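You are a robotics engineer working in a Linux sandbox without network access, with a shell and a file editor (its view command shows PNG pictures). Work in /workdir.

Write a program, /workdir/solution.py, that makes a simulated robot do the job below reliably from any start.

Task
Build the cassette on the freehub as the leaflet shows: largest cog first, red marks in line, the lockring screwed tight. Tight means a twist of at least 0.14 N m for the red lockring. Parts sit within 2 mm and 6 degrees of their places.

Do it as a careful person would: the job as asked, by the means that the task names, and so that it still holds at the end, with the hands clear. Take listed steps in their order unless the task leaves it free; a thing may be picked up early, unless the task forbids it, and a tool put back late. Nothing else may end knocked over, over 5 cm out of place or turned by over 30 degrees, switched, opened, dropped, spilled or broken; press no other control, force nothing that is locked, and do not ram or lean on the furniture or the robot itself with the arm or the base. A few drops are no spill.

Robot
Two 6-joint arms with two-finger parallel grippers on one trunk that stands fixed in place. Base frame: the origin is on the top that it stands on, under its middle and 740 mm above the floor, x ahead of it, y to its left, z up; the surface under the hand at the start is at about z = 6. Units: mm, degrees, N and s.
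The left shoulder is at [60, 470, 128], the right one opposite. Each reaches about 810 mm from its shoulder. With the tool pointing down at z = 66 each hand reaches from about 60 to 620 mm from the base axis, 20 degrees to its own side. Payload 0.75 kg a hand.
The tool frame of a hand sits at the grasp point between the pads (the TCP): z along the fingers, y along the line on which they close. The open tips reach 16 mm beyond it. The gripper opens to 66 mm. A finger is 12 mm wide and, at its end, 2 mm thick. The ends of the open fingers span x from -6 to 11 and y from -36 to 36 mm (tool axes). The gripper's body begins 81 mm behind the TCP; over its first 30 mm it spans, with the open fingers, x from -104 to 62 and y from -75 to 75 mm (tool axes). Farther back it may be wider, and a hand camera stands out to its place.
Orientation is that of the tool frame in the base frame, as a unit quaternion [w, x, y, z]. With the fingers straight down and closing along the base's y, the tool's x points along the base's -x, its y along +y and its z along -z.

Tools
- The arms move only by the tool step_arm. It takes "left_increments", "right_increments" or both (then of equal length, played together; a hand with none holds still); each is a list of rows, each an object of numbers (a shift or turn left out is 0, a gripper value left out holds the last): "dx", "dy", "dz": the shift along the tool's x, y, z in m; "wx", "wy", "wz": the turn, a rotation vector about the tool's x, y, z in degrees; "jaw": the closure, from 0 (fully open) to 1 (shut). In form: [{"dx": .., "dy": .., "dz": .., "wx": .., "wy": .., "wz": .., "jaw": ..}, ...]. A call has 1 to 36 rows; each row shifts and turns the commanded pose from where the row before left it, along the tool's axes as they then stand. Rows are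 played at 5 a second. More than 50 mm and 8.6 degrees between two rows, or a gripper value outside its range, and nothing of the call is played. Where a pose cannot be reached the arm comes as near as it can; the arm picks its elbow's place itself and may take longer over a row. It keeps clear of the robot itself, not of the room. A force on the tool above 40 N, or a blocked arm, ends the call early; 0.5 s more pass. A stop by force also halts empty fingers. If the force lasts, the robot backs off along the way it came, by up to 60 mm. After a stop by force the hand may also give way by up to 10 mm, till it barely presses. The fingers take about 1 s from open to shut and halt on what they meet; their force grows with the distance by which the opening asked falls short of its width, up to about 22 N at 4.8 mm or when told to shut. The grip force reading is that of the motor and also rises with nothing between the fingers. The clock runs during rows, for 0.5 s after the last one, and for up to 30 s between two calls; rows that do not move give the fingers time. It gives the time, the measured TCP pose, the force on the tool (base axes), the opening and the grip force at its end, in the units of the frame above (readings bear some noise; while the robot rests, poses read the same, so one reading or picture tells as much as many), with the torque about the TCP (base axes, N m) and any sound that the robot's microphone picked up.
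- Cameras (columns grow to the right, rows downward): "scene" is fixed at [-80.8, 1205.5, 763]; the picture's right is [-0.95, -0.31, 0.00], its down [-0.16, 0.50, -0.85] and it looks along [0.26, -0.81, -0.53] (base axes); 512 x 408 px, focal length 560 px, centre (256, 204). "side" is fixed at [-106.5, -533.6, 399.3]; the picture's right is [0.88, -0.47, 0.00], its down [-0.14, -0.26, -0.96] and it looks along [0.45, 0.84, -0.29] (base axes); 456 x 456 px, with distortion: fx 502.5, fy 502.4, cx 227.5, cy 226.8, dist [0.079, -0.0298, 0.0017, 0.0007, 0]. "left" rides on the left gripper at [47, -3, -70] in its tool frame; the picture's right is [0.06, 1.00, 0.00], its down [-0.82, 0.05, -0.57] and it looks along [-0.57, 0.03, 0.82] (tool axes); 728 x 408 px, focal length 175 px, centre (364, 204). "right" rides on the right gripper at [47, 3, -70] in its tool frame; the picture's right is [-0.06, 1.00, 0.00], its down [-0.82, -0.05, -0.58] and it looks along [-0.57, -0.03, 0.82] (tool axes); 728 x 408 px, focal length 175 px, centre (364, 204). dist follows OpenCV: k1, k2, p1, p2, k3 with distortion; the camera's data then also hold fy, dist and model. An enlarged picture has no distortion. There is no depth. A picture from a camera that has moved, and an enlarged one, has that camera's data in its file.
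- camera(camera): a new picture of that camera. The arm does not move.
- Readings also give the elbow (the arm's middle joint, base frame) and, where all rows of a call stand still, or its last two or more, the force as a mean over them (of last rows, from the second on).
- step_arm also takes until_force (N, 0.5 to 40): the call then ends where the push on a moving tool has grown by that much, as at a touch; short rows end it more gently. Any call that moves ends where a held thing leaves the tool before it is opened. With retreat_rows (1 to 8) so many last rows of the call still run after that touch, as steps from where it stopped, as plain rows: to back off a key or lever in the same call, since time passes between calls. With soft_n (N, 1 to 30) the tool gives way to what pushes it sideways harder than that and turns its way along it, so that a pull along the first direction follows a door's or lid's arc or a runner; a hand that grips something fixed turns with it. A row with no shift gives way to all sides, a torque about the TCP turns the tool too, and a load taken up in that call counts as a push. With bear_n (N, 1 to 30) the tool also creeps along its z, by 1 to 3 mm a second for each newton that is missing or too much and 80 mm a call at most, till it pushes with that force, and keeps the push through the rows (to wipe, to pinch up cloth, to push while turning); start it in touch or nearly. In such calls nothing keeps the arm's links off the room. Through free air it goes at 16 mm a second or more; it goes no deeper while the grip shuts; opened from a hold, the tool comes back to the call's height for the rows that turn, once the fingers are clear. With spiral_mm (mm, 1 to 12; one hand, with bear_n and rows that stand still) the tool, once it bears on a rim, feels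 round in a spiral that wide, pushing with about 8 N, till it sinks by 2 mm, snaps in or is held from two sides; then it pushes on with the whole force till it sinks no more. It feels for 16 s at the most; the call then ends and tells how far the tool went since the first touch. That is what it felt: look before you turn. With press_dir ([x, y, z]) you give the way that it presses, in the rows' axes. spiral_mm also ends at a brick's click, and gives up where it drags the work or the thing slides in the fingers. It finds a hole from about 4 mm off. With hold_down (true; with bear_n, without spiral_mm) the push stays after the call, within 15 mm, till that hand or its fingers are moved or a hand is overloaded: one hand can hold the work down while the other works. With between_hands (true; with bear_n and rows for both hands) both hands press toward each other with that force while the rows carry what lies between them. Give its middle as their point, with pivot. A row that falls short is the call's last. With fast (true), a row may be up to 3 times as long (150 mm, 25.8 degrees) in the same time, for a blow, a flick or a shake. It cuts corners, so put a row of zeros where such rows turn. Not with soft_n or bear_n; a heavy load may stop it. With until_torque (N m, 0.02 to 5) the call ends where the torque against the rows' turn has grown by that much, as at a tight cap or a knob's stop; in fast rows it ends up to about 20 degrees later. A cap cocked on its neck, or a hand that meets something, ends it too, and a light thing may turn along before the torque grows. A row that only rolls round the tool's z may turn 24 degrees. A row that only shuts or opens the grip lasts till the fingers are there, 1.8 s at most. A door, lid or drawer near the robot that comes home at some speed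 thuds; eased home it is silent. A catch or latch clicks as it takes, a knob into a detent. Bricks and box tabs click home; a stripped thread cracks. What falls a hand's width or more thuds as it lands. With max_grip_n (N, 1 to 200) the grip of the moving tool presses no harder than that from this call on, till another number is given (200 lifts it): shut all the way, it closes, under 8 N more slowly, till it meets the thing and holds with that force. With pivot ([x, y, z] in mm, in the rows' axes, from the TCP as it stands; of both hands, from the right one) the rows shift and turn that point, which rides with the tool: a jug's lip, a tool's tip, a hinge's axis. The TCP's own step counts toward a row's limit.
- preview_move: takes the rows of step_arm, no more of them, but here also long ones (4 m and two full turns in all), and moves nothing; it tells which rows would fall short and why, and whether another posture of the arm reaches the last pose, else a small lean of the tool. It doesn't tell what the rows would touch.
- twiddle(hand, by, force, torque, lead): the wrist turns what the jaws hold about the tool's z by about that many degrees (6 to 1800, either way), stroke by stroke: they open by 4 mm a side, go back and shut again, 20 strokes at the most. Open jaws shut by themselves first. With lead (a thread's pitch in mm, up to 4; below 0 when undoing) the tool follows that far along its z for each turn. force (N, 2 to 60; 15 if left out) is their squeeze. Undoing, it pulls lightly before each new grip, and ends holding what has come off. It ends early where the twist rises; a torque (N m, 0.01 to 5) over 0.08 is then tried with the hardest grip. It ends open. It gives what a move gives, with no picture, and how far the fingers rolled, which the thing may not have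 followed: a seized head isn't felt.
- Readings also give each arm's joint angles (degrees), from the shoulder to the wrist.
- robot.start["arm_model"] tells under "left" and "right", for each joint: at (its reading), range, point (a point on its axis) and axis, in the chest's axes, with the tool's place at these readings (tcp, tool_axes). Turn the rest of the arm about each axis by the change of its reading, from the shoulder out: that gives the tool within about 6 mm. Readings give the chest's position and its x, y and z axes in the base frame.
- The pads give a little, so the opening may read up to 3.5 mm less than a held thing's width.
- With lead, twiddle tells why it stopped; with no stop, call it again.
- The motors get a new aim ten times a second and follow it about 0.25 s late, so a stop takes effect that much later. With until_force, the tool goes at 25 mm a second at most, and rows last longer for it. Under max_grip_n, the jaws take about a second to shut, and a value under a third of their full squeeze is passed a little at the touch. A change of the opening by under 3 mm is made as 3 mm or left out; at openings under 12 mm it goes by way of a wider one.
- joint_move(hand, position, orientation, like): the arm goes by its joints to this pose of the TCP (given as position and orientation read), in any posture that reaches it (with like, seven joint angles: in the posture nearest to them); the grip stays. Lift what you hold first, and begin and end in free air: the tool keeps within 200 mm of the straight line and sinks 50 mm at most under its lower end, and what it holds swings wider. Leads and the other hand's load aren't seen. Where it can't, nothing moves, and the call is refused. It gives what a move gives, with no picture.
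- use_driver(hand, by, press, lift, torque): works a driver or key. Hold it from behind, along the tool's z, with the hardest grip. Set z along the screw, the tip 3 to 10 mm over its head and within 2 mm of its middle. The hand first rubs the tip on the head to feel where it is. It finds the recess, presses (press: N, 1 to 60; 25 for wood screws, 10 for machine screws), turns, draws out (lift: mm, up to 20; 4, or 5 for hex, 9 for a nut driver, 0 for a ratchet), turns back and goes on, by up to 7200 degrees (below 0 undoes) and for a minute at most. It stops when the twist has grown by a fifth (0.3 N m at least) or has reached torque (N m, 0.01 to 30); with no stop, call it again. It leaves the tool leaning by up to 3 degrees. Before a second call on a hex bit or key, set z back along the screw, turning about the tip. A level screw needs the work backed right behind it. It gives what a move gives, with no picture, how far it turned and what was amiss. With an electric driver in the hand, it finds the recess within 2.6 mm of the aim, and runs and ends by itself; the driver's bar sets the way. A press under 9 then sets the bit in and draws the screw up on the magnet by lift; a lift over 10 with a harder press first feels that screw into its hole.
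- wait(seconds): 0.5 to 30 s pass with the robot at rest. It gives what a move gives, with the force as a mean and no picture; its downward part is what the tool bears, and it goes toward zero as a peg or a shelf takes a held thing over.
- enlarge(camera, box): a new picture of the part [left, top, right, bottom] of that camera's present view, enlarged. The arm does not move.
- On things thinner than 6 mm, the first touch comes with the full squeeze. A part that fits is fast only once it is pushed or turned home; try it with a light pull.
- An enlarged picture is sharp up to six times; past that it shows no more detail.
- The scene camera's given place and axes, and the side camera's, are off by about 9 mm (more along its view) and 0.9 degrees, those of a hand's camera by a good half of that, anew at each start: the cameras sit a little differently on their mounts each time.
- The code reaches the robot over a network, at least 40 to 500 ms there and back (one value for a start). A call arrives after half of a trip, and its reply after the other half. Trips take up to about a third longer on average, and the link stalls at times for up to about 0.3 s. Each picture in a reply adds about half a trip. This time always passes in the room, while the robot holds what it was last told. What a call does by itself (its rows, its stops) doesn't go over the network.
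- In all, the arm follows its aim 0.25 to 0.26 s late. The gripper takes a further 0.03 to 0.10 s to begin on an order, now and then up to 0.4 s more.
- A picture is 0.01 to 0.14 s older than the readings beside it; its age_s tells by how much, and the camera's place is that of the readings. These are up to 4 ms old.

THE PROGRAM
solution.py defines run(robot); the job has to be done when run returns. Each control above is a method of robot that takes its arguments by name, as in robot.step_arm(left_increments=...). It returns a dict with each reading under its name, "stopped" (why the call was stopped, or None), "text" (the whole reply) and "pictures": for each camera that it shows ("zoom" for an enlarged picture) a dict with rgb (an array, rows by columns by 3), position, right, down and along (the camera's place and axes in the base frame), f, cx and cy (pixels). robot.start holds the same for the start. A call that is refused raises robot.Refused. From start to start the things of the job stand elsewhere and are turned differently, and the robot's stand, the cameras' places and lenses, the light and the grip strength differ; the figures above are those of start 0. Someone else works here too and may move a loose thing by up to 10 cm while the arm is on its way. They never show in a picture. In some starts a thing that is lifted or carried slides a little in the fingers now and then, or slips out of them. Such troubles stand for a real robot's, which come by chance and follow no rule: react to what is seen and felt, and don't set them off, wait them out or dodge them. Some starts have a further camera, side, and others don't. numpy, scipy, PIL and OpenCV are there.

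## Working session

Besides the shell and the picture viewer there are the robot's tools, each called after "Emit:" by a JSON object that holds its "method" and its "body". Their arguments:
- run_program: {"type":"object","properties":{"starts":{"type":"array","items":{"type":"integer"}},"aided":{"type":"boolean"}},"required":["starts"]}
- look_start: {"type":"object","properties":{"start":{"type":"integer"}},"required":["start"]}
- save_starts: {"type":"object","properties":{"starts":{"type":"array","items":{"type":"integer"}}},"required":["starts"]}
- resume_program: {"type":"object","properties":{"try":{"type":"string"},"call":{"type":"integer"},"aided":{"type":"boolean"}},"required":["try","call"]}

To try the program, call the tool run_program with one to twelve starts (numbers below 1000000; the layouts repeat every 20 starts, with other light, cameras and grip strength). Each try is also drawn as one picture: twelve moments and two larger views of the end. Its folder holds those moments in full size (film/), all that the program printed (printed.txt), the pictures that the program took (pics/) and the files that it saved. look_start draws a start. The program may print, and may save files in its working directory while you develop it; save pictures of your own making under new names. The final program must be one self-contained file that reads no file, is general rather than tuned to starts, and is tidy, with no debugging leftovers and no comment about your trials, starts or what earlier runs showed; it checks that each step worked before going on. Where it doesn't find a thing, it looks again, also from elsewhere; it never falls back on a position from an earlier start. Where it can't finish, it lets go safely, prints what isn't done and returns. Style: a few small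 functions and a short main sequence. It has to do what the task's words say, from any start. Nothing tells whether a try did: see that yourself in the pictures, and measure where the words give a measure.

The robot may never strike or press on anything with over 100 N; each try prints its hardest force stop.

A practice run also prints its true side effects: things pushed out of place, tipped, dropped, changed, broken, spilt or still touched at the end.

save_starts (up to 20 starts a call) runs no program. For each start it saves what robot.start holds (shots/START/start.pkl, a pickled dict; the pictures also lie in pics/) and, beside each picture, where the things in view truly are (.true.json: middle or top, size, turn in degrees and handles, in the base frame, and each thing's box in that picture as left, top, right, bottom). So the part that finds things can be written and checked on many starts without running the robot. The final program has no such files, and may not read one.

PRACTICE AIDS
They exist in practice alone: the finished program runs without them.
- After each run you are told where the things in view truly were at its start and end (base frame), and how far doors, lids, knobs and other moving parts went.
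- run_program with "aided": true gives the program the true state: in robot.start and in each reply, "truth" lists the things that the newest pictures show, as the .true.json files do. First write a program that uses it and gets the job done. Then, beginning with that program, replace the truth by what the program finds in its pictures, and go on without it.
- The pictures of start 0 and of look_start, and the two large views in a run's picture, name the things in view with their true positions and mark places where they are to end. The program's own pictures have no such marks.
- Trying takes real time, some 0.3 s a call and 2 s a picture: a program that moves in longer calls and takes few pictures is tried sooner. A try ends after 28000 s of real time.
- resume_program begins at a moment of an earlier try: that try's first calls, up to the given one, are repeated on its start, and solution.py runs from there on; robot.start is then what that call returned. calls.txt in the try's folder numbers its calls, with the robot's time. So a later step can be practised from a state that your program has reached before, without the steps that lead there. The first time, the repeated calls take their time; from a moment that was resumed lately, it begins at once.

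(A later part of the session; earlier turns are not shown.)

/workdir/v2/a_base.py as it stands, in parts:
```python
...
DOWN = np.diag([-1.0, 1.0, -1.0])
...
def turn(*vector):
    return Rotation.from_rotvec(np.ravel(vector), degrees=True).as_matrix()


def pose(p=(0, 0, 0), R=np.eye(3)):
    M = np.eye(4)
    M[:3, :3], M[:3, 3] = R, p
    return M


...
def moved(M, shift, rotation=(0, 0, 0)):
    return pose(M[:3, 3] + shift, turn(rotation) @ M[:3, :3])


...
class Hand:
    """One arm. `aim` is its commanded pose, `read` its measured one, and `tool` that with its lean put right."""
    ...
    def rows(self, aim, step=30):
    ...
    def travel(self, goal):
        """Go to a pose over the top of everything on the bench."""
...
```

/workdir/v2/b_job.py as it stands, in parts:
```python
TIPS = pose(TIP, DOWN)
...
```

```bash
cd /workdir && sed -n 1,330p v2/b_job.py
```

```text
TIPS = pose(TIP, DOWN)
VANTAGES = [(x, y) for x in (200, 330, 450) for y in (0, 200, 400)]
REST = {'left': pose([300, 400, 240], DOWN), 'right': pose([300, -330, 260], DOWN)}
BULK = np.array([[-43, -22, 87], [-43, 22, 87], [0, -80, 77], [0, 80, 77]])
WIDEST = 33
SLANT = 24
TWIST = 0.15


class Bench:
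    """The freehub, the height of the stack on it, the parts that wait on their pegs, and all pegs."""

    def __init__(self):
        self.hub, self.top, self.stock, self.pegs = None, SEAT, [], []
        self.back, self.edge, self.depot = np.inf, -np.inf, None

    def views(self, hand, near):
        """Overhead pictures, the nearest to a pose first, with the waiting parts blanked out."""
        for spot in sorted(VANTAGES, key=lambda spot: norm(spot - near[:2, 3])):
            hand.travel(pose([*spot, 200], DOWN))
            pic = hand.picture(hand.enlarged([182, 0, 546, 204]))
            for part, W in self.stock:
                pic.hide(apply(W, polar(part.radius - 2, ROUND)))
            yield pic, pose([*(pic.lens[:2, 3] + 80 * pic.lens[:2, 2]), 0])

    def take_stock(self, hand, parts):
        missing = list(parts)
        for pic, under in self.views(hand, self.hub):
            for part in list(missing):
                W, share = pic.locate(part, under, 200, (), (22,), 1)
                if share > 0.85 and 10 < W[2, 3] < 32:
                    pic.hide(apply(W, polar(part.radius + 3, ROUND)))
                    if all(norm((W - peg)[:2, 3]) > 35 for peg in self.pegs):
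                        LOG(' stock', part.name, V(W), round(share, 2))
                        missing.remove(part)
                        self.stock.append((part, W))
                        self.pegs.append(W)
            if not missing:
                break
        if not self.stock:
            raise Failure('no parts are in sight')
        self.stock.sort(key=lambda entry: -norm(entry[1][:3, 3] - hand.shoulder))
        self.back, self.edge = max(W[0, 3] for W in self.pegs), min(W[1, 3] for W in self.pegs)

    def draw(self, part):
        """Strike a part off the stock, and give its pose; the freehub's if it is not in stock."""
        for i, (kind, W) in enumerate(self.stock):
            if kind == part:
                del self.stock[i]
                return pose(W[:3, 3])
        return self.hub

    def clearance(self, point, W):
        """How far a point is from the nearest higher thing, other than what stands in the middle of a pose."""
        things = [(M, 19, 23) for M in self.pegs] + [(M, part.radius, 23) for part, M in self.stock]
        things += [(self.hub, 44, 5), (self.hub, 40 - (self.top - SEAT) / 2.4, TOP + self.top), (self.hub, 18, TOP)]
        return min([norm(point[:2] - M[:2, 3]) - radius for M, radius, top in things
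                    if top > point[2] and norm(M[:2, 3] - W[:2, 3]) > 10] + [99])

    def trespass(self, points):
        """How far points reach past the right of the pegs, where other people's things stand."""
        return np.minimum(self.edge - 85 - points[:, 1], self.back + 20 - points[:, 0]).clip(0).sum()


def see_hub(hand, hub, span=6, guesses=(np.eye(4),)):
    """Look at the freehub from in front with an empty hand; gives the picture, the freehub's pose and its fit."""
    hand.travel(hub @ pose([-35, 0, 30]) @ inv(TIPS))
    pic = hand.look(hub, 46 + span, -FOOT)
    found, share = pic.fit(hub_outline, pic.search(hub_outline, hub, span, guesses)[0], (4, 4, 4, 3, 3, 3), 3)
    if share > 0.5:
        hub = hand.level(found)
        pic.lens = hand.tool @ hand.camera
    return pic, hub, share


def find_hub(hand, bench):
    for pic, under in bench.views(hand, hand.tool):
        W, share = pic.locate(HUB_FOOT, under, 200, (), (TOP + FOOT,), 1)
        if share > 0.6:
            hub = see_hub(hand, pose([*W[:2, 3], TOP]), 30, variants((-12, 0, 12), (3, 6, 9), (-6, 0, 6)))[1]
            pic, hub, share = see_hub(hand, hub)
            LOG('hub', V(hub), round(share, 2), snap='hub')
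            if share > 0.6:
                return hub
    raise Failure('the freehub is not in sight')


def close_look(hand, bench, part, W, span=22):
    """Look at a part that is thought to lie near a pose."""
    height = max(W[2, 3], TOP * (norm(W[:2, 3] - bench.hub[:2, 3]) < 70), 45 * (W[0, 3] > bench.back)) + 45
    facing = (hand.within_reach(pose([*W[:2, 3], height]) @ inv(TIPS)) @ TIPS)[:3, :3]
    hand.travel(pose(W[:3, 3], facing) @ pose([0, 0, height - W[2, 3]]) @ inv(TIPS))
    pic = hand.look(W, part.radius + span + 3)
    found, share = pic.locate(part, W, span, (), (-5, 0, 5), 0.8)
    if share < 0.85:
        found, share = pic.locate(part, pose(W[:3, 3]), span, (15, 30, 45), (-12, -4, 4), 1)
    LOG('  found', V(found), round(share, 2), snap='found')
    if share < 0.7: KEEP('found', pic, part=part.name, W=W)
    return found if share > 0.55 else None


def guesses(hand, bench, part, near):
    """Where a part may lie: where it was last known, against the freehub, or anywhere else on the bench."""
    if near[2, 3] < 40:
        yield near
    for pic, under in bench.views(hand, near):
        pic.hide(apply(bench.hub, np.vstack([polar(21, ROUND, z) for z in (SEAT, bench.top)])))
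        KEEP('scan', pic, part=part.name, under=under, hub=bench.hub, top=bench.top)
        searches = [(under, 170, (), (3, 12, 21), 1), (under, 170, (15, 30), (10, 20), 1.4)]
        if norm(under[:2, 3] - bench.hub[:2, 3]) < 110:
            searches.append((bench.hub, 60, (15, 30, 45), range(-4, -56, -12), 1.4))
        for search in searches:
            W, share = pic.locate(part, *search)
            LOG('  scan', V(W), round(share, 2), snap='scan')
            if share > (0.45 if W[0, 3] < bench.back + 20 else 0.65):
                yield W


def find_depot(left, right, bench):
    """Show the right hand the shim, and from that a bare place in front of the pegs where it can hand things over."""
    left.travel(REST['left'])
    W = next((W for part, W in bench.stock if part is SHIM), bench.pegs[0])
    seen = close_look(right, bench, SHIM, W, 35)
    W = W if seen is None else right.level(seen)
    bench.depot = pose([min(peg[0, 3] for peg in bench.pegs) - 90, W[1, 3], W[2, 3] - 22], turn(0, 0, 70))
    right.back = bench.back
    right.travel(REST['right'])


def fetch(left, right, bench, part, W):
    """Have the right hand bring a part to the depot; gives where to look for it next, or None if it is not there."""
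    left.travel(REST['left'])
    W = close_look(right, bench, part, W, 90)
    held = None if W is None else take(right, bench, part, W, 7, 6)
    if held is not None:
        W = bench.depot @ pose([0, 0, part.height])
        right.go(right.tool @ pose([0, 0, -60]))
        set_down(right, part, W, held)
    right.travel(REST['right'])
    return W


def find(left, right, bench, part, near):
    """Where a part lies, brought within the left hand's reach if need be."""
    for _ in range(4):
        for W in guesses(left, bench, part, near):
            far = W[0, 3] > bench.back + 25 or W[1, 3] < 0 and tilt(left.within_reach(pose(W[:3, 3], DOWN))) > SLANT
            seen = fetch(left, right, bench, part, W) if far else close_look(left, bench, part, W, 30)
            if seen is not None and not far:
                return seen
            if seen is not None:
                near = seen
                break
    raise Failure(f'the {part.name} is not in sight')


def unpeg(hand, part, W):
    """Tip a cog up with one slanted finger and shove it half off its peg, so that a finger finds room in its bore."""
    face, across = TIPS @ pose([0, 33, 8]), turn(0, 0, bearing(W[:3, 3] - hand.shoulder))
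    beside = lambda inward, up: pose(W[:3, 3], across) @ pose([0, part.radius + 4 - inward, up - 2], turn(-20, 0, 0))
    hand.go(beside(-12, 35) @ inv(face))
    hand.settle(beside(-6, 17), face, 1.5, 2)
    seen, share = hand.see(part, W, 9, (), (-4, 0, 4))
    W = seen if share > 0.7 and tilt(seen) < 4 else W
    hand.settle(beside(-2.5, 7), face, 1.2, 2)
    hand.settle(beside(0, 0), face, 1, 1, 6)
    LOG('  under', offset(beside(0, 0), hand.tool @ face))
    hand.jaws(48, max_grip_n=3)
    for inward, up in ((0, 4), (1, 8), (8, 10), (18, 11), (10, 18)):
        hand.settle(beside(inward, up), face, 1.5, 1.2)
    hand.lift(20)
    hand.jaws(66)
    return W


def finger_ends(width):
    """The corners of both fingers' ends, from the middle between them."""
    return np.array([[x, y, 0] for x in (-5, 5) for y in (-width / 2 - 1, width / 2 + 1)])


def choose_grip(hand, bench, part, W, depth, caprice):
    """The frame of the fingertips in a part's own, across its rim or astride its wall; the jaws' gap; how deep to go."""
    wide = part.radius > WIDEST
    middle, gap = ((BORE + part.radius - 1) / 2, part.radius - BORE + 8) if wide else (0, 2 * part.radius + 12)
    floor = apply(W, polar(part.radius, ROUND, -part.height))[:, 2].min()
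    options = []
    for way in range(-110, 111, 10):
        for side in (1, -1):
            G = W @ spin(0, 0, way) @ pose([0, side * middle, 0])
            heading, slope = bearing(G[:3, 0]), np.degrees(np.arcsin(G[2, 1]))
            upright = pose(G[:3, 3], turn(0, 0, heading) @ turn(slope - np.clip(slope, -12, 12), 0, 0))
            wanted = moved(G if wide and tilt(W) < 32 else upright, [0, 0, 30]) @ inv(TIPS)
            reached = hand.within_reach(wanted, -wanted[:3, 1])
            if norm((reached - wanted)[:3, 3]) > 8 or abs(heading) > 110:
                continue
            tips = pose(G[:3, 3], (reached @ TIPS)[:3, :3])
            ends = apply(tips, finger_ends(gap))
            room = ends[:, 2].min() - floor if floor < 12 else 99
            deep = min(depth, room + 1)
            cost = (abs(heading) + abs(way) * bool(part.teeth)) / 4 + 2 * tilt(inv(W) @ tips) + 8 * max(0, depth + 3 - room)
            cost += 3 * abs(slope) * (not wide) + sum(3 * max(0, 6 - bench.clearance(p - [0, 0, deep], W)) for p in ends)
            cost += 2 * bench.trespass(apply(tips, BULK)) + 5 * max(0, tilt(tips) - 40)
            options.append((cost + caprice * np.random.rand(), inv(W) @ tips, gap, deep))
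    if not options:
        raise Failure(f'the {part.name} lies out of reach')
    return min(options, key=lambda option: option[0])[1:]


def in_hand(hand, part, held, pic=None):
    """See how a part now sits in the hand; None if it is not there."""
    pic = pic or hand.look(hand.tool @ held, part.radius + 12)
    W, share = pic.locate(part, hand.tool @ held, 5, (5, 10), (-6, -3, 0))
    if share < 0.6:
        W, share = pic.locate(part, hand.tool @ held, 10, (12, 24, 36), range(-12, 7, 6), 0.8)
    return inv(hand.tool) @ W if hand.gap > 10 and share > 0.45 else None


def take(hand, bench, part, W, depth, caprice):
    """Pick a part up; gives its pose in the hand, or None."""
    grip, gap, depth = choose_grip(hand, bench, part, W, depth, caprice)
    over = lambda up, aside=0: moved(W @ grip, up * W[:3, 2] - aside * (W @ grip)[:3, 0] * [1, 1, 0])
    hand.go(over(30) @ inv(TIPS))
    hand.jaws(gap)
    for up, span, tilts, heights in ((14, 9, (5, 10), (-4, 0, 4)), (5, 3, (), (0,))):
        hand.settle(over(up), TIPS)
        seen, share = hand.see(part, W, span, tilts, heights)
        LOG('  near', V(seen), round(share, 2), 'grip', V(grip), snap='near' if up == 5 or share < 0.6 else None)
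        if share < 0.5:
            KEEP('near', LAST['pic'], part=part.name, W=W)
            return None
        W = seen if part.teeth else seen @ spin(0, 0, bearing(W[:3, 0]) - bearing(seen[:3, 0]))
    if 29 < part.radius < WIDEST:
        hand.settle(over(5, 16), TIPS, 1.5, 2, 3)
        hand.settle(over(-depth, 16), TIPS, 1, 1)
    ok = hand.settle(over(-depth), TIPS, 1, 0.6, 6)
    LOG('  down', ok, round(depth, 1), offset(over(-depth), hand.tool @ TIPS)[:3], hand.force)
    hand.jaws(0, max_grip_n=200)
    held, origin = inv(hand.tool) @ W, hand.tool
    if hand.gap > 10 and hand.lift(22, 5):
        held = in_hand(hand, part, held)
        if held is not None:
            LOG('  lifted', V(inv(TIPS) @ held), round(LAST['q'], 2), hand.gap, snap='lifted')
            return held @ spin(0, 0, 0 if part.teeth else bearing((hand.tool @ TIPS)[:3, 0]) - bearing((hand.tool @ held)[:3, 0]))
        hand.go(moved(origin, [0, 0, 6]))
    LOG('  no grip', hand.gap)
    let_go(hand)


def let_go(hand):
    hand.jaws(hand.gap + 18)
    hand.lift(20)
    hand.jaws(66)


def set_down(hand, part, W, held):
    hand.travel(moved(W, [0, 0, 25]) @ inv(held))
    seen = in_hand(hand, part, held)
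    held = held if seen is None else seen
    hand.settle(moved(W, [0, 0, 12]), held, 1.5, 2)
    hand.settle(moved(W, [0, 0, 2]), held, 1.5, 1.5)
    LOG('  set down', V(hand.tool @ held), hand.force, hand.gap)
    let_go(hand)


def carry(hand, hub, part, held):
    """Carry a part low to the freehub's side and then up over it; False if it has left the hand."""
    for step in (25, 12, 8):
        W = hand.tool @ held
        away = (W[:3, 3] - hub[:3, 3]) * [1, 1, 0]
        inward, low = -away * max(0, 1 - (part.radius + 60) / norm(away)), [0, 0, max(0, 68 - W[2, 3])]
        way = [moved(W, low), moved(W, inward + low), moved(W, inward + [0, 0, TOP + 32 + part.height - W[2, 3]])]
        there = hand.go(*[M @ inv(held) for M in way + [hub @ pose([0, 0, part.height + 32])]], step=step)
        if there or hand.gap < 10:
            return hand.gap > 10
    return False


def centre(hand, bench, part, held):
    """Centre a part just over the freehub; False if it is not seen in the hand."""
    hub, crown = bench.hub, cog(11).outline(None) + np.eye(10)[2] * bench.top
    over = lambda up: hub @ pose([0.15 * (not part.teeth), 0, part.height + up])
    outline = (lambda eye: np.vstack([hub_outline(eye), crown])) if part is LOCKRING else hub_outline
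    hand.settle(over(12), held, 1, 2)
    for k in range(8):
        pic = hand.look(hub, 50, -FOOT)
        W, share = pic.fit(part.outline, hand.tool @ held, (1, 1, 1, 1, 1, 1 if part.teeth else 0.1), 1.5, part.rough)
        held = inv(hand.tool) @ W if k and share > 0.6 * part.clarity and hand.gap > 10 else in_hand(hand, part, held, pic)
        KEEP('over', pic, part=part.name, W=W, hub=hub, k=k)
        if held is None:
            LOG('   unseen', hand.gap, snap='unseen')
            return False
        W = hand.tool @ held
        LOG('   held', V(inv(TIPS) @ held), round(LAST['q'], 2), snap='held' if k == 0 else None)
        body = apply(W, np.vstack([polar(part.radius + 0.5, ROUND, z) for z in (0, -min(part.height, 6))]))
        pic.hide(body) if part is LOCKRING else pic.hide(body, apply(W, polar(BORE, ROUND, -1)))
        guess = pic.search(outline, hub, 8, variants(heights=(-3, 0, 3)))[0] if k == 0 else hub
        hub, seen = pic.fit(outline, guess, (2, 2, 2, 1, 1, 0.5))
        tips = apply(inv(held), TIP + np.outer([1, -1], [0, hand.gap / 2, 0]))
        up = 1.5 + max([0] + [-z - part.height for x, y, z in tips if np.hypot(x, y) < 17])
        if k and not part.teeth and norm((W - hub)[:2, 3]) < 1.3:
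            up = -2 if part is LOCKRING else -0.4
        miss, slack = offset(W, over(up)), 0.45 if part is LOCKRING else 0.25 if part.teeth else 0.3
        LOG('   hub', V(hub), round(seen, 2), 'miss', miss, CALLS[0], snap='hubtop' if k == 1 else None)
        if norm(miss[:2]) < slack and abs(miss[2]) < 1.3 and norm(miss[3:]) < 2.5:
            break
        hand.ease(over(up), held, slack - 0.1) if k else hand.settle(over(up), held, 0.7, 1, 7)
    LOG('  RELEASE', part.name, miss, 'up', round(up, 1), 'tool', V(hand.tool @ TIPS)[3:], k)
    return True


def inspect(hand, bench, part):
    """Look at the freehub. Gives whether the part is seated, and else the pose in which it hangs on it, if it does."""
    pic, bench.hub, share = see_hub(hand, bench.hub)
    hub, top = bench.hub, bench.top + part.height
    KEEP('seat', pic, part=part.name, hub=hub, top=top)
    LOG('  hub', V(hub), round(share, 2))
    if part is LOCKRING:
        W, share = pic.locate(part, hub, 12, (6, 12, 18), range(4, 15, 2), 0.7)
        LOG('  LOCK', V(inv(hub) @ W), round(share, 2), snap='lock')
        miss = offset(W, hub)
        return share > 0.55 and norm(miss[:2]) < 2.5 and miss[2] < 8.5 and tilt(W) < 5, W if share > 0.55 else None
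    whole, seat = pic.image.copy(), hub @ pose([0, 0, top])
    pic.hide(apply(hub, np.vstack([polar(17.3, ROUND), polar(17.3, ROUND, top)])))
    W = pic.search(part.outline, seat, 0, variants(tooth_turns(part)))[0]
    W, share = pic.fit(part.outline, W, (0.4, 0.4, 1.5, 1, 1, 3 if part.teeth else 0.1), 1)
    LOG('  SEAT', part.name, V(inv(seat) @ W), round(share, 2), snap='seat')
    if share > (0.4 if part.teeth else 0.2) and abs(W[2, 3] - seat[2, 3]) < 1.5 and tilt(W) < 2:
        return True, W
```

```bash
cd /workdir && sed -n 331,800p v2/b_job.py; cat v2/dbg.py; cat v2/mk.sh
```

```text
    pic.image = whole
    W, share = pic.locate(part, hub, 3, (9, 18), np.arange(2, top - 1, -3), 0.7)
    if share < 0.65:
        steep = pic.locate(part, hub, 15, (15, 30, 45), (1, -5, -11), 1)
        W, share = max((W, share), steep, key=lambda found: found[1])
    LOG('  HUNG', V(inv(hub) @ W), round(share, 2), snap='hung')
    return False, W if share > 0.45 else None


def slope_frame(hub, W):
    """A level frame on the freehub's top whose y runs up or down the slope of a pose, and the way uphill."""
    way = bearing(W[2, :2] @ W[:2, :2].T if tilt(W) > 2 else (hub - W)[:2, 3])
    return pose(hub[:3, 3], turn(0, 0, way % 180 - 90)), polar(1, [way])[0]


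def spread(hand, hub, W):
    """Open the fingers within a part that has caught on the freehub's top, and so draw its high side over the rim."""
    frame, uphill = slope_frame(hub, W)
    hand.go(moved(frame, [0, 0, 45]) @ inv(TIPS))
    hand.jaws(4)
    hand.settle(moved(frame, -4 * uphill + [0, 0, 8]), TIPS, 1.5, 2)
    hand.settle(moved(frame, [0, 0, 1.2]), TIPS, 0.8, 0.5, 6)
    LOG('  spread', offset(frame, hand.tool @ TIPS)[:3], hand.force)
    hand.jaws(31)
    hand.lift(20)


def press(hand, bench, part, W):
    """Level a part that hangs askew with two fingertips, drawing it toward its high side and turning it into line."""
    hub, (frame, uphill) = bench.hub, slope_frame(bench.hub, W)
    twist = np.clip(1.3 * bearing((inv(W) @ hub)[:3, 0]), -20, 20) * bool(part.teeth)
    W = W if part.teeth else moved(frame, [0, 0, np.clip((W - hub)[2, 3], bench.top, -4)])
    off = norm((hub - W)[:2, 3]) + bool(part.teeth)
    over = lambda z, aside, turned=0: pose(W[:3, 3] + aside * uphill + [0, 0, z], turn(0, 0, turned) @ frame[:3, :3])
    above = max(28, hub[2, 3] - W[2, 3] + 10)
    hand.jaws(np.clip(2 * part.radius - 16, 38, 46))
    hand.go(over(above + 8, 0) @ inv(TIPS))
    hand.settle(over(14, 0), TIPS, 1.5, 2)
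    if part.teeth:
        seen, share = hand.see(part, W, 6)
        W = moved(W, seen[:3, 3] - W[:3, 3]) if share > 0.5 else W
    lowest = max(-3, hub[2, 3] + bench.top + part.height - W[2, 3])
    for z, aside, turned in ((7, -1, 0), (1.5, 0, 0), (0, off + 0.5, 0), (lowest, off, twist)):
        hand.settle(over(z, aside, turned), TIPS, 1, 1, 3)
        LOG('  press', round(z, 1), offset(over(z, aside, turned), hand.tool @ TIPS)[:3], hand.force)
    hand.go(over(above, 0) @ inv(TIPS))


def stroke(hand, twists):
    """Turn the wrist on, slowly at first, until the lockring resists; gives how far, and whether it did."""
    start = hand.joints[-1]
    for angle, step in [(24, 3)] + 6 * [(42, 9)]:
        stopped = not hand.roll(angle, step, until_torque=TWIST + 0.07)
        twists.append(hand.twist)
        if hand.gap < 30 or stopped or hand.twist > np.median(twists) + TWIST:
            return start - hand.joints[-1], True
    return start - hand.joints[-1], False


def tighten(hand, W):
    """Screw the lockring home; True once it has stood the twist twice running, with a fresh grip between."""
    grip, turned, twists, firm = pose([2, 0, TIP[2]], DOWN), 0, [], False
    over = lambda up: pose(W[:3, 3] + [0, 0, up], turn(0, 0, bearing((hand.tool @ TIPS)[:3, 0])))
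    for _ in range(10):
        if not 30 < hand.gap < 45:
            hand.go(over(12) @ inv(grip))
        hand.jaws(54)
        hand.roll(hand.joints[-1] - 140, 22)
        for up in (2, -4.5) if (hand.tool @ grip - W)[2, 3] > 3 else (-4.5,):
            seen, share = hand.see(LOCKRING, W, 5, (), (-2, 0, 2))
            W = seen if share > 0.6 else W
            hand.settle(over(up), grip, 0.8, 0.6, 6)
        hand.jaws(0, max_grip_n=200)
        if hand.gap < 30:
            continue
        was_firm, (angle, firm) = firm, stroke(hand, twists)
        LOG(' stroke', V(W), round(share, 2), hand.gap, firm, round(angle), np.array(twists[-7:]), hand.reply['left_finger_force'], txt(hand.reply), snap='stroke')
        turned += angle
        if was_firm and firm and angle < 70 and turned > 720:
            return True
    return False


def fit_part(left, right, bench, part):
    """Get one part onto the stack; gives its pose there."""
    near, hung = bench.draw(part), None
    for attempt in range(10):
        LOG(part.name, attempt, left.reply['time'], CALLS[0])
        near = find(left, right, bench, part, near) if hung is None else hung
        peg = min(range(len(bench.pegs)), key=lambda i: norm(bench.pegs[i] - pose(near[:3, 3])))
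        if part.radius > WIDEST and norm((bench.pegs[peg] - near)[:2, 3]) < (25 if tilt(near) < 4 else 14):
            bench.pegs[peg] = pose(unpeg(left, part, near if tilt(near) < 4 else bench.pegs[peg])[:3, 3])
            near = bench.pegs[peg] @ spin(0, 0, bearing(near[:3, 3] - left.shoulder)) @ pose([0, -23, -2], turn(20, 0, 0))
            continue
        depth = 4.5 if part.radius > WIDEST else np.clip(part.height - bench.top, 3, 8)
        held = take(left, bench, part, near, depth, 6 * attempt)
        if held is None and hung is None:
            continue
        if held is not None:
            if carry(left, bench.hub, part, held) and centre(left, bench, part, held) or left.gap < 10:
                near = left.tool
                let_go(left)
            else:
                set_down(left, part, near, held)
        for presses in range(7):
            seated, hung = inspect(left, bench, part)
            if seated:
                bench.top = (hung - bench.hub)[2, 3] if part.teeth else bench.top + part.height - 0.1
                return hung
            unseen = hung is None and (presses > 1 or norm((near - bench.hub)[:2, 3]) > 45)
            if unseen or part is LOCKRING or presses == 6:
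                break
            W = bench.hub @ pose([0, 0, -4], turn(0, -15, 0)) if hung is None else hung
            W = moved(W, 0, [0, 0, 90 * (presses % 2) * (hung is None or not part.teeth)])
            caught = hung is None or tilt(W) > 25 or norm((W - bench.hub)[:2, 3]) > 5
            if caught or not part.teeth:
                spread(left, bench.hub, W)
            if not caught or not part.teeth:
                press(left, bench, part, W)
            left.jaws(66)
    raise Failure(f'the {part.name} does not go on')


def screw_on(left, right, bench):
    tight = tighten(left, fit_part(left, right, bench, LOCKRING))
    let_go(left)
    left.roll(left.joints[-1] - 45, 22)
    if not (tight and inspect(left, bench, LOCKRING)[0]):
        raise Failure('the lockring does not get tight')


def withdraw(hand):
    """Lower and let go of whatever the hand still holds, and take the hand out of the way."""
    try:
        if hand.shut:
            hand.push([0, 0, 30 - hand.read[2, 3]], 10, until_force=15)
            let_go(hand)
        hand.travel(REST[hand.side])
    except (Failure, hand.robot.Refused) as failure:
        print(f'The {hand.side} hand may not be clear: {failure}')


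def run(robot):
    left, right, bench = Hand(robot, 'left'), Hand(robot, 'right', 580), Bench()
    left.calibrate()
    right.calibrate()
    try:
        right.travel(REST['right'])
        bench.hub = find_hub(left, bench)
        parts = [SHIM] + [part for teeth in range(19, 10, -1) for part in (cog(teeth), SPACER)][:-1]
        bench.take_stock(left, parts)
        find_depot(left, right, bench)
        for part in parts[:PARTS[0]]:
            fit_part(left, right, bench, part)
        screw_on(left, right, bench)
        LOG('DONE', left.reply['time'], CALLS[0])
    except (Failure, robot.Refused) as failure:
        LOG('FAILED', failure)
        print(f'The cassette is not finished: {failure}.')
    withdraw(right)
    withdraw(left)

# ---------------- dev only
import pickle, time, sys
np.set_printoptions(precision=2, suppress=True, linewidth=200)
LAST={}; COUNT=[0]; VERB=[0]; CALLS=[0]
def V(M): return offset(M,np.eye(4))
_fit=Picture.fit
def _dfit(self,outline,W,*a,**k):
    W2,q=_fit(self,outline,W,*a,**k); LAST.update(pic=self,outline=outline,W=W2,q=q); return W2,q
Picture.fit=_dfit
_init=Picture.__init__
def _dinit(self,shot,lens): _init(self,shot,lens); self.raw=shot['rgb']
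Picture.__init__=_dinit
def overlay(pic,outline,W,im=None):
    if im is None:
        im=pic.raw[...,::-1].copy(); m=np.isnan(pic.image[...,0]); im[m]=(im[m]*.7+[40,0,0]).astype('u1')
    e=outline(apply(inv(W),pic.lens[:3,3])); u,n,at,seen,found,glow=pic.edges(e,W,2)
    for (x,y),g,s in zip(u,found&(abs(at)<1),seen):
        if s and 0<=x<im.shape[1]-1 and 0<=y<im.shape[0]-1: cv2.circle(im,(int(round(x)),int(round(y))),1,(0,255,0) if g else (255,0,255),-1)
    return im
_locate=Picture.locate
def _dlocate(self,part,*a,**k):
    W,q=_locate(self,part,*a,**k); LAST.update(pic=self,outline=part.outline,W=W,q=q); return W,q
Picture.locate=_dlocate
def snap(name):
    COUNT[0]+=1; cv2.imwrite(f'{COUNT[0]:03d}_{name}.jpg',overlay(LAST['pic'],LAST['outline'],LAST['W']))
def side(robot,name,X,half=60,cam='side'):
    if cam not in robot.start['pictures']: cam='scene'
    w=robot.start['pictures'][cam]; p=Picture(w,lens_pose(w)); u=p.pixels(np.array(X,float)); h=half*w['f']/norm(p.lens[:3,3]-X); H,W=w['rgb'].shape[:2]
    r=robot.enlarge(camera=cam,box=[int(v) for v in (max(0,u[0]-h),max(0,u[1]-h),min(W,u[0]+h),min(H,u[1]+h))])
    COUNT[0]+=1; cv2.imwrite(f'{COUNT[0]:03d}_{name}.jpg',r['pictures']['zoom']['rgb'][...,::-1])
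    return r
_note=Hand.note
def _dnote(self,reply):
    self.reply=reply; CALLS[0]+=1
    if reply.get('stopped'): LOG('   STOP',self.side,reply['stopped'],reply[self.side+'_position'])
    r=_note(self,reply)
    if hasattr(self,'aim'):
        with open('trace.pkl','ab') as f: pickle.dump((self.side,reply['time'],self.aim,self.read,self.joints,self.force,self.gap,self.jacobian(),sys._getframe(2).f_code.co_name),f)
    return r
Hand.note=_dnote
def txt(r): return [l for l in r['text'].split('\n') if not l.startswith(('left','right','chest','time'))]
def state(h,tag):
    r=h.reply; s=h.side
    print(tag,'t',r['time'],'p',h.read[:3,3],'lag',offset(h.read,h.aim),'F',r[s+'_wrist_force'],'gap',h.gap,r[s+'_finger_force'],txt(r))
def pack(pic): return dict(jpg=cv2.imencode('.png',pic.raw)[1],mask=cv2.imencode('.png',np.isnan(pic.image[...,0]).astype('u1'))[1],f=pic.f,centre=pic.centre,lens=pic.lens)
def unpack(d):
    p=Picture(dict(rgb=cv2.imdecode(d['jpg'],1),f=d['f'],cx=d['centre'][0]+.5,cy=d['centre'][1]+.5),d['lens']); p.image[cv2.imdecode(d['mask'],0)>0]=np.nan; return p
def keep(tag,pic,**kw):
    with open('kept.pkl','ab') as f: pickle.dump(dict(tag=tag,pic=pack(pic),**kw),f)
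def kept(path):
    out=[]
    with open(path,'rb') as f:
        while True:
            try: out.append(pickle.load(f))
            except EOFError: return out
_snap=snap
def LOG(*a,snap=None):
    if snap: _snap(snap)
    with open('log.txt','a') as f: print(*a,f'#{COUNT[0]}' if snap else '',file=f)
KEEP=keep
PARTS=[99]
cd /workdir/v2 && cat a_base.py b_job.py dbg.py "$@" > ../solution.py && python -m py_compile ../solution.py && echo ok
```

```bash
cd /workdir && cp v2/a_base.py v2/a_base_v8.py && cp v2/b_job.py v2/b_job_v8.py && cat v2/ed.py && cat > v2/x8.py <<'E'

def run(robot):
    right = Hand(robot, 'right', 580)
    right.travel(pose([250, -100, 200], DOWN))
    home = right.aim
    for x, y in ((135, 30), (135, -20), (85, 30), (85, 80), (90, 114), (85, 150), (105, 60), (105, 100)):
        out = []
        for yaw in (70, 90, 110):
            for slant in (0, 20, 44):
                G = pose([x, y, 6], turn(0, 0, yaw) @ turn(0, -slant, 0)) @ inv(TIPS)
                right.aim, rows = home, []
                for M in (moved(G, [0, 0, 120]), G):
                    rows += right.rows(M, 40)
                r = robot.preview_move(right_increments=rows[:36])
                t = r['text']
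                if (x, y, yaw, slant) in ((135, 30, 70, 0), (85, 30, 70, 44), (85, 30, 70, 0), (85, 150, 70, 0)): print(t[:500], list(r))
                out.append('.' if 'short' not in t or 'no row' in t.lower() else 'X')
            out.append(' ')
        print(x, y, ''.join(out), G[:3, 2])
E
sh v2/mk.sh x8.py; grep -h -A3 "under" runs/045_start3[0-2]/log.txt | head -60 | cut -c1-220
```

```text
class Ed:
    def __init__(s,f): s.f='/workdir/v2/'+f; s.t=open(s.f).read()
    def __call__(s,x,y):
        assert s.t.count(x)==1,(s.t.count(x),x); s.t=s.t.replace(x,y); open(s.f,'w').write(s.t)
a=Ed('a_base.py'); b=Ed('b_job.py')
ok
  under [-0.25  0.22  0.24 -0.12  0.14 -0.07] 
19-tooth cog 1 224.3 79 
  found [231.46 336.98  20.49  15.78 -10.65 -10.76] 0.94 #10
  near [228.99 339.43  18.65  16.59 -10.49 -10.6 ] 0.99 grip [ 17.8  -21.21  -0.     0.     0.    40.  ] 
--
  under [-0.5   0.52 -1.91  0.05  0.15  0.12] 
18-tooth cog 1 543.4 226 
  found [438.3  126.31  19.86  15.09 -12.16   0.36] 1.0 #25
  near [437.47 127.29  17.74  15.5  -12.17   0.2 ] 0.94 grip [ 13.34 -23.11   0.     0.     0.    30.  ] 
--
  under [ 0.58  0.24  0.25  0.06 -0.05  0.14] 
17-tooth cog 1 809.5 356 
  found [352.77 440.79  19.15  19.66  -2.07  14.27] 1.0 #38
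  near [350.01 441.06  16.95  19.9   -1.65  14.42] 0.99 grip [ 22.24 -12.84  -0.    -0.     0.    60.  ] 
--
  under [ 0.64 -0.34  0.66 -0.    0.02  0.08] 
16-tooth cog 1 1103.4 486 
  found [443.41 332.74  18.65  19.22  -7.85  -9.44] 1.0 #51
  near [440.78 334.64  16.72  19.49  -7.56  -9.41] 0.94 grip [ 18.9  -15.86  -0.     0.     0.    50.  ] 
--
  under [-0.68  0.52 -0.12  0.06  0.11  0.08] 
19-tooth cog 1 218.3 84 
  found [230.9  335.61  19.75  16.71 -10.18 -12.22] 0.92 #10
  near [226.01 336.87  17.77  16.86  -9.52 -12.2 ] 1.0 grip [ 17.8  -21.21  -0.     0.    -0.    40.  ] 
--
  under [-0.01 -0.81 -0.32 -0.16 -0.39 -0.01] 
18-tooth cog 1 463.6 203 
  found [436.5  127.3   20.53  14.2  -13.91  -0.28] 1.0 #23
  near [434.1  128.66  17.27  14.18 -13.64  -0.67] 0.99 grip [  9.13 -25.07   0.     0.    -0.    20.  ] 
--
  under [-0.27 -0.54  0.58  0.27  0.13  0.04] 
17-tooth cog 1 883.1 434 
  found [353.3  440.7   18.99  20.07  -3.77  14.21] 1.0 #48
  near [347.81 438.83  15.43  19.83  -3.23  14.05] 0.99 grip [ 19.67 -16.51   0.    -0.     0.    50.  ] 
--
  under [-0.74  0.27 -0.03  0.14 -0.02 -0.11] 
16-tooth cog 1 1088.0 540 
  found [450.95 331.75  19.09  20.48  -5.45   1.99] 1.0 #63
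  near [447.21 330.97  15.87  20.31  -5.04   1.67] 0.99 grip [ 21.37 -12.34  -0.    -0.     0.    60.  ] 
--
  under [-0.53  0.66  0.06  0.35 -0.05 -0.33] 
19-tooth cog 1 146.4 66 
  found [232.93 334.98  19.87  16.69 -10.02 -11.66] 0.94 #10
  near [230.26 333.34  18.34  16.42  -8.85 -11.94] 1.0 grip [ 17.8  -21.21   0.    -0.     0.    40.  ] 
--
  under [-0.54  0.31 -0.9  -0.11 -0.1  -0.08] 
18-tooth cog 1 286.1 156 
  found [439.09 127.44  18.95  15.04 -13.61  -0.6 ] 1.0 #23
  near [438.33 126.61  17.74  14.91 -12.96  -1.  ] 0.99 grip [  9.13 -25.07  -0.     0.    -0.    20.  ] 
--
  under [ 0.36  0.05  0.89 -0.18 -0.19  0.07] 
17-tooth cog 1 462.0 271 
  found [349.95 447.17  19.44  22.2   -0.83  -0.8 ] 1.0 #36
  near [348.44 443.9   17.83  21.22   0.2   -1.16] 1.0 grip [ 22.24 -12.84  -0.    -0.    -0.    60.  ] 
--
  under [-1.45  0.72 -1.5   0.08  0.08  0.18] 
16-tooth cog 1 705.5 404 
  found [452.67 330.72  18.39  21.01  -4.98   4.21] 1.0 #49
  near [451.18 329.06  16.85  20.3   -3.89   3.74] 1.0 grip [ 21.37 -12.34   0.    -0.     0.    60.  ] 
```

Emit:
{"method": "run_program", "body": {"starts": [0]}}

```text
start 0: the program ran to its end; ended at 11 s after 73 calls; force stops 0; side effects: none; picture: runs/046_start0/film.png
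truly, at the start (base frame, mm): gold base shim middle [295.0, 30.0, 21.0], turned -90.0 degrees; nineteen-tooth cog middle [245.0, 355.0, 21.0], turned -98.0 degrees; black cog spacer middle [225.0, 100.0, 21.0], turned -90.0 degrees; eighteen-tooth cog middle [455.0, 145.0, 21.0], turned -91.0 degrees; black cog spacer middle [225.0, 30.0, 21.0], turned -90.0 degrees; seventeen-tooth cog middle [350.0, 465.0, 21.0], turned -84.0 degrees; black cog spacer middle [225.0, -40.0, 21.0], turned -90.0 degrees; sixteen-tooth cog middle [455.0, 355.0, 21.0], turned -94.0 degrees; black cog spacer middle [295.0, 100.0, 21.0], turned -90.0 degrees; fifteen-tooth cog middle [455.0, 45.0, 21.0], turned -87.0 degrees; black cog spacer middle [295.0, -40.0, 21.0], turned -90.0 degrees; fourteen-tooth cog middle [455.0, 465.0, 21.0], turned -97.0 degrees; black cog spacer middle [365.0, 100.0, 21.0], turned -90.0 degrees; thirteen-tooth cog middle [245.0, 465.0, 21.0], turned -90.0 degrees; black cog spacer middle [365.0, 30.0, 21.0], turned -90.0 degrees; twelve-tooth cog middle [350.0, 355.0, 21.0], turned -83.0 degrees
truly, at the end (base frame, mm): gold base shim middle [295.0, 30.0, 21.0], turned -90.0 degrees; nineteen-tooth cog middle [245.0, 355.0, 21.0], turned -98.0 degrees; black cog spacer middle [225.0, 100.0, 21.0], turned -90.0 degrees; eighteen-tooth cog middle [455.0, 145.0, 21.0], turned -91.0 degrees; black cog spacer middle [225.0, 30.0, 21.0], turned -90.0 degrees; seventeen-tooth cog middle [350.0, 465.0, 21.0], turned -84.0 degrees; black cog spacer middle [225.0, -40.0, 21.0], turned -90.0 degrees; sixteen-tooth cog middle [455.0, 355.0, 21.0], turned -94.0 degrees; black cog spacer middle [295.0, 100.0, 21.0], turned -90.0 degrees; fifteen-tooth cog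 middle [455.0, 45.0, 21.0], turned -87.0 degrees; black cog spacer middle [295.0, -40.0, 21.0], turned -90.0 degrees; fourteen-tooth cog middle [455.0, 465.0, 21.0], turned -97.0 degrees; black cog spacer middle [365.0, 100.0, 21.0], turned -90.0 degrees; thirteen-tooth cog middle [245.0, 465.0, 21.0], turned -90.0 degrees; black cog spacer middle [365.0, 30.0, 21.0], turned -90.0 degrees; twelve-tooth cog middle [350.0, 355.0, 21.0], turned -83.0 degrees
every row is in reach ['stopped', 'text', 'every row is in reach', 'pictures']
135 30 ... ... ...  [-0.24  0.65 -0.72]
135 -20 ... ... ...  [-0.24  0.65 -0.72]
every row is in reach ['stopped', 'text', 'every row is in reach', 'pictures']
right hand would fall short: row 12, 13, 14 (row 12: the arm would meet the robot's body; short by 21.0 mm and 0.0 degrees; no clear posture reaches the last pose from here) ['stopped', 'text', 'right hand would fall short', 'pictures']
85 30 .XX XXX XXX  [-0.24  0.65 -0.72]
85 80 ..X ..X ..X  [-0.24  0.65 -0.72]
90 114 X.. X.. X..  [-0.24  0.65 -0.72]
right hand would fall short: row 7, 8, 9 (row 7: the arm is stretched; short by 12.0 mm and 3.0 degrees; no clear posture reaches the last pose from here; it does with the tool turned by [27.0, 13.0, 1.0] degrees about the base axes) ['stopped', 'text', 'right hand would fall short', 'pictures']
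85 150 X.. X.. X..  [-0.24  0.65 -0.72]
105 60 ..X ..X ...  [-0.24  0.65 -0.72]
105 100 X.. X.. X..  [-0.24  0.65 -0.72]
```

```bash
cd /workdir && grep -n -m40 -E "cog|under|found|near|down|no grip|lifted|stock 19" runs/045_start35/log.txt | sed -n 9,40p | cut -c1-170; grep -E "stock 19" runs/045_start35/log.txt; cat /tmp/d.py | head -30
```

```text
19: stock 14-tooth cog [461.04 461.48  21.12   0.17  -3.04  -5.14] 1.0 
20:  found [291.49  36.67  17.18   0.98  -1.06   0.  ] 1.43 #2
22:  found [285.65  24.77  20.52   0.16   0.8   -0.  ] 1.43 #3
23:  near [287.33  25.23  20.47   0.22   0.61  -0.  ] 1.39 grip [  0.     0.     0.    -0.02  -0.82 -20.  ] 
24:  near [287.33  24.64  20.94   0.12   0.82   0.  ] 1.38 grip [  0.     0.     0.    -0.02  -0.82 -20.  ] #4
25:  down True 8.0 [-0.75  0.61 -0.46] [-1.6  3.1 -0.7] 
26:  lifted [-0.84  0.07  7.94  0.46  1.1  19.85] 1.17 39.8 #5
36:19-tooth cog 0 214.5 76 
37:  found [240.82 347.44  21.7    0.01  -1.74  -4.28] 1.0 #9
38:  under [-0.63  0.68 -0.1   0.14  0.12  0.1 ] 
39:19-tooth cog 1 253.2 100 
40:  found [228.95 333.26  20.56  15.9  -12.73 -10.6 ] 0.94 #10
41:  near [219.83 337.93  14.91  16.13 -10.97 -10.71] 0.92 grip [-17.8   21.21   0.     0.    -0.    40.  ] 
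42:  near [220.89 338.2   15.23  16.17 -11.12 -10.63] 0.84 grip [-17.8   21.21   0.     0.    -0.    40.  ] #11
43:  down False 4.5 [-0.75  2.76 -4.59] [-3.  -3.   6.5] 
44:  no grip 0.0 
45:19-tooth cog 2 287.4 115 
46:  found [227.77 333.69  20.85  15.51 -13.16 -11.29] 0.91 #12
47:  near [219.24 337.99  15.13  15.73 -11.49 -11.67] 0.9 grip [-17.8   21.21  -0.    -0.     0.    40.  ] 
48:  near [220.12 338.01  15.37  15.7  -11.58 -11.34] 0.81 grip [-17.8   21.21  -0.    -0.     0.    40.  ] #13
49:  down False 4.5 [ 0.7   1.32 -4.31] [-3.7 -3.5  5.5] 
50:  no grip 0.0 
51:19-tooth cog 3 317.5 128 
52:  found [229.2  328.91  20.22  17.9   -7.37 -20.02] 0.96 #14
53:  near [221.5  331.28  14.73  17.87  -6.22 -20.37] 0.84 grip [-9.47 26.02  0.   -0.    0.   20.  ] 
54:  near [222.28 331.85  15.    18.18  -6.59 -20.01] 0.84 grip [-9.47 26.02  0.   -0.    0.   20.  ] #15
55:  down False 4.5 [ 0.46  2.16 -3.74] [-3.2  0.6  3.2] 
56:  no grip 0.0 
57:19-tooth cog 4 347.5 141 
58:  found [229.06 328.67  20.14  17.87  -7.43 -20.  ] 0.93 #16
59:  near [218.83 330.88  14.94  18.04  -5.8  -20.17] 0.99 grip [ 23.98 -13.84   0.     0.     0.    60.  ] 
60:  near [219.25 331.06  14.86  18.18  -5.95 -19.85] 0.99 grip [ 23.98 -13.84   0.     0.     0.    60.  ] #17
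 stock 19-tooth cog [232.63 345.07  20.66  -0.26  -0.31  -6.13] 1.0 
import re,glob,sys,numpy as np
np.set_printoptions(precision=1,suppress=True,linewidth=200)
def nums(l): return [float(x) for x in re.findall(r'-?\d+\.\d*',l[l.index('['):l.index(']')])]
R={}
for d in sorted(glob.glob(f'runs/{sys.argv[1]}_*')):
    for l in open(d+'/log.txt'):
        m=re.match(r'(\d+-tooth cog|spacer|gold shim|lockring) (\d+) ',l); s=l.strip()
        if m: p=m.group(1)[:2]
        if s.startswith('near'): near=nums(l)
        if s.startswith('down'): dn=nums(l); ok='True' in s
        if s.startswith('lifted') and p in('sp','go'):
            v=nums(l); R.setdefault((round((near[0]+(50 if d[-2:]=='33' else 0)-225)/70),round((near[1]-30)/70)),[]).append('%.0f/%.0f%s'%(dn[2],v[2],'t%.0f'%np.hypot(v[3],v[4]) if np.hypot(v[3],v[4])>3 else ''))
        if s.startswith('down'): R.setdefault('all',[]).append(dn+[ok])
A=np.array(R.pop('all')); print('ok',A[:,3].mean(),'pct',np.percentile(A[:,2],[2,10,25,50,75,90,98]),np.percentile(np.hypot(A[:,0],A[:,1]),[50,75,90,98]))
for k in sorted(R): print(k,' '.join(R[k]))
```

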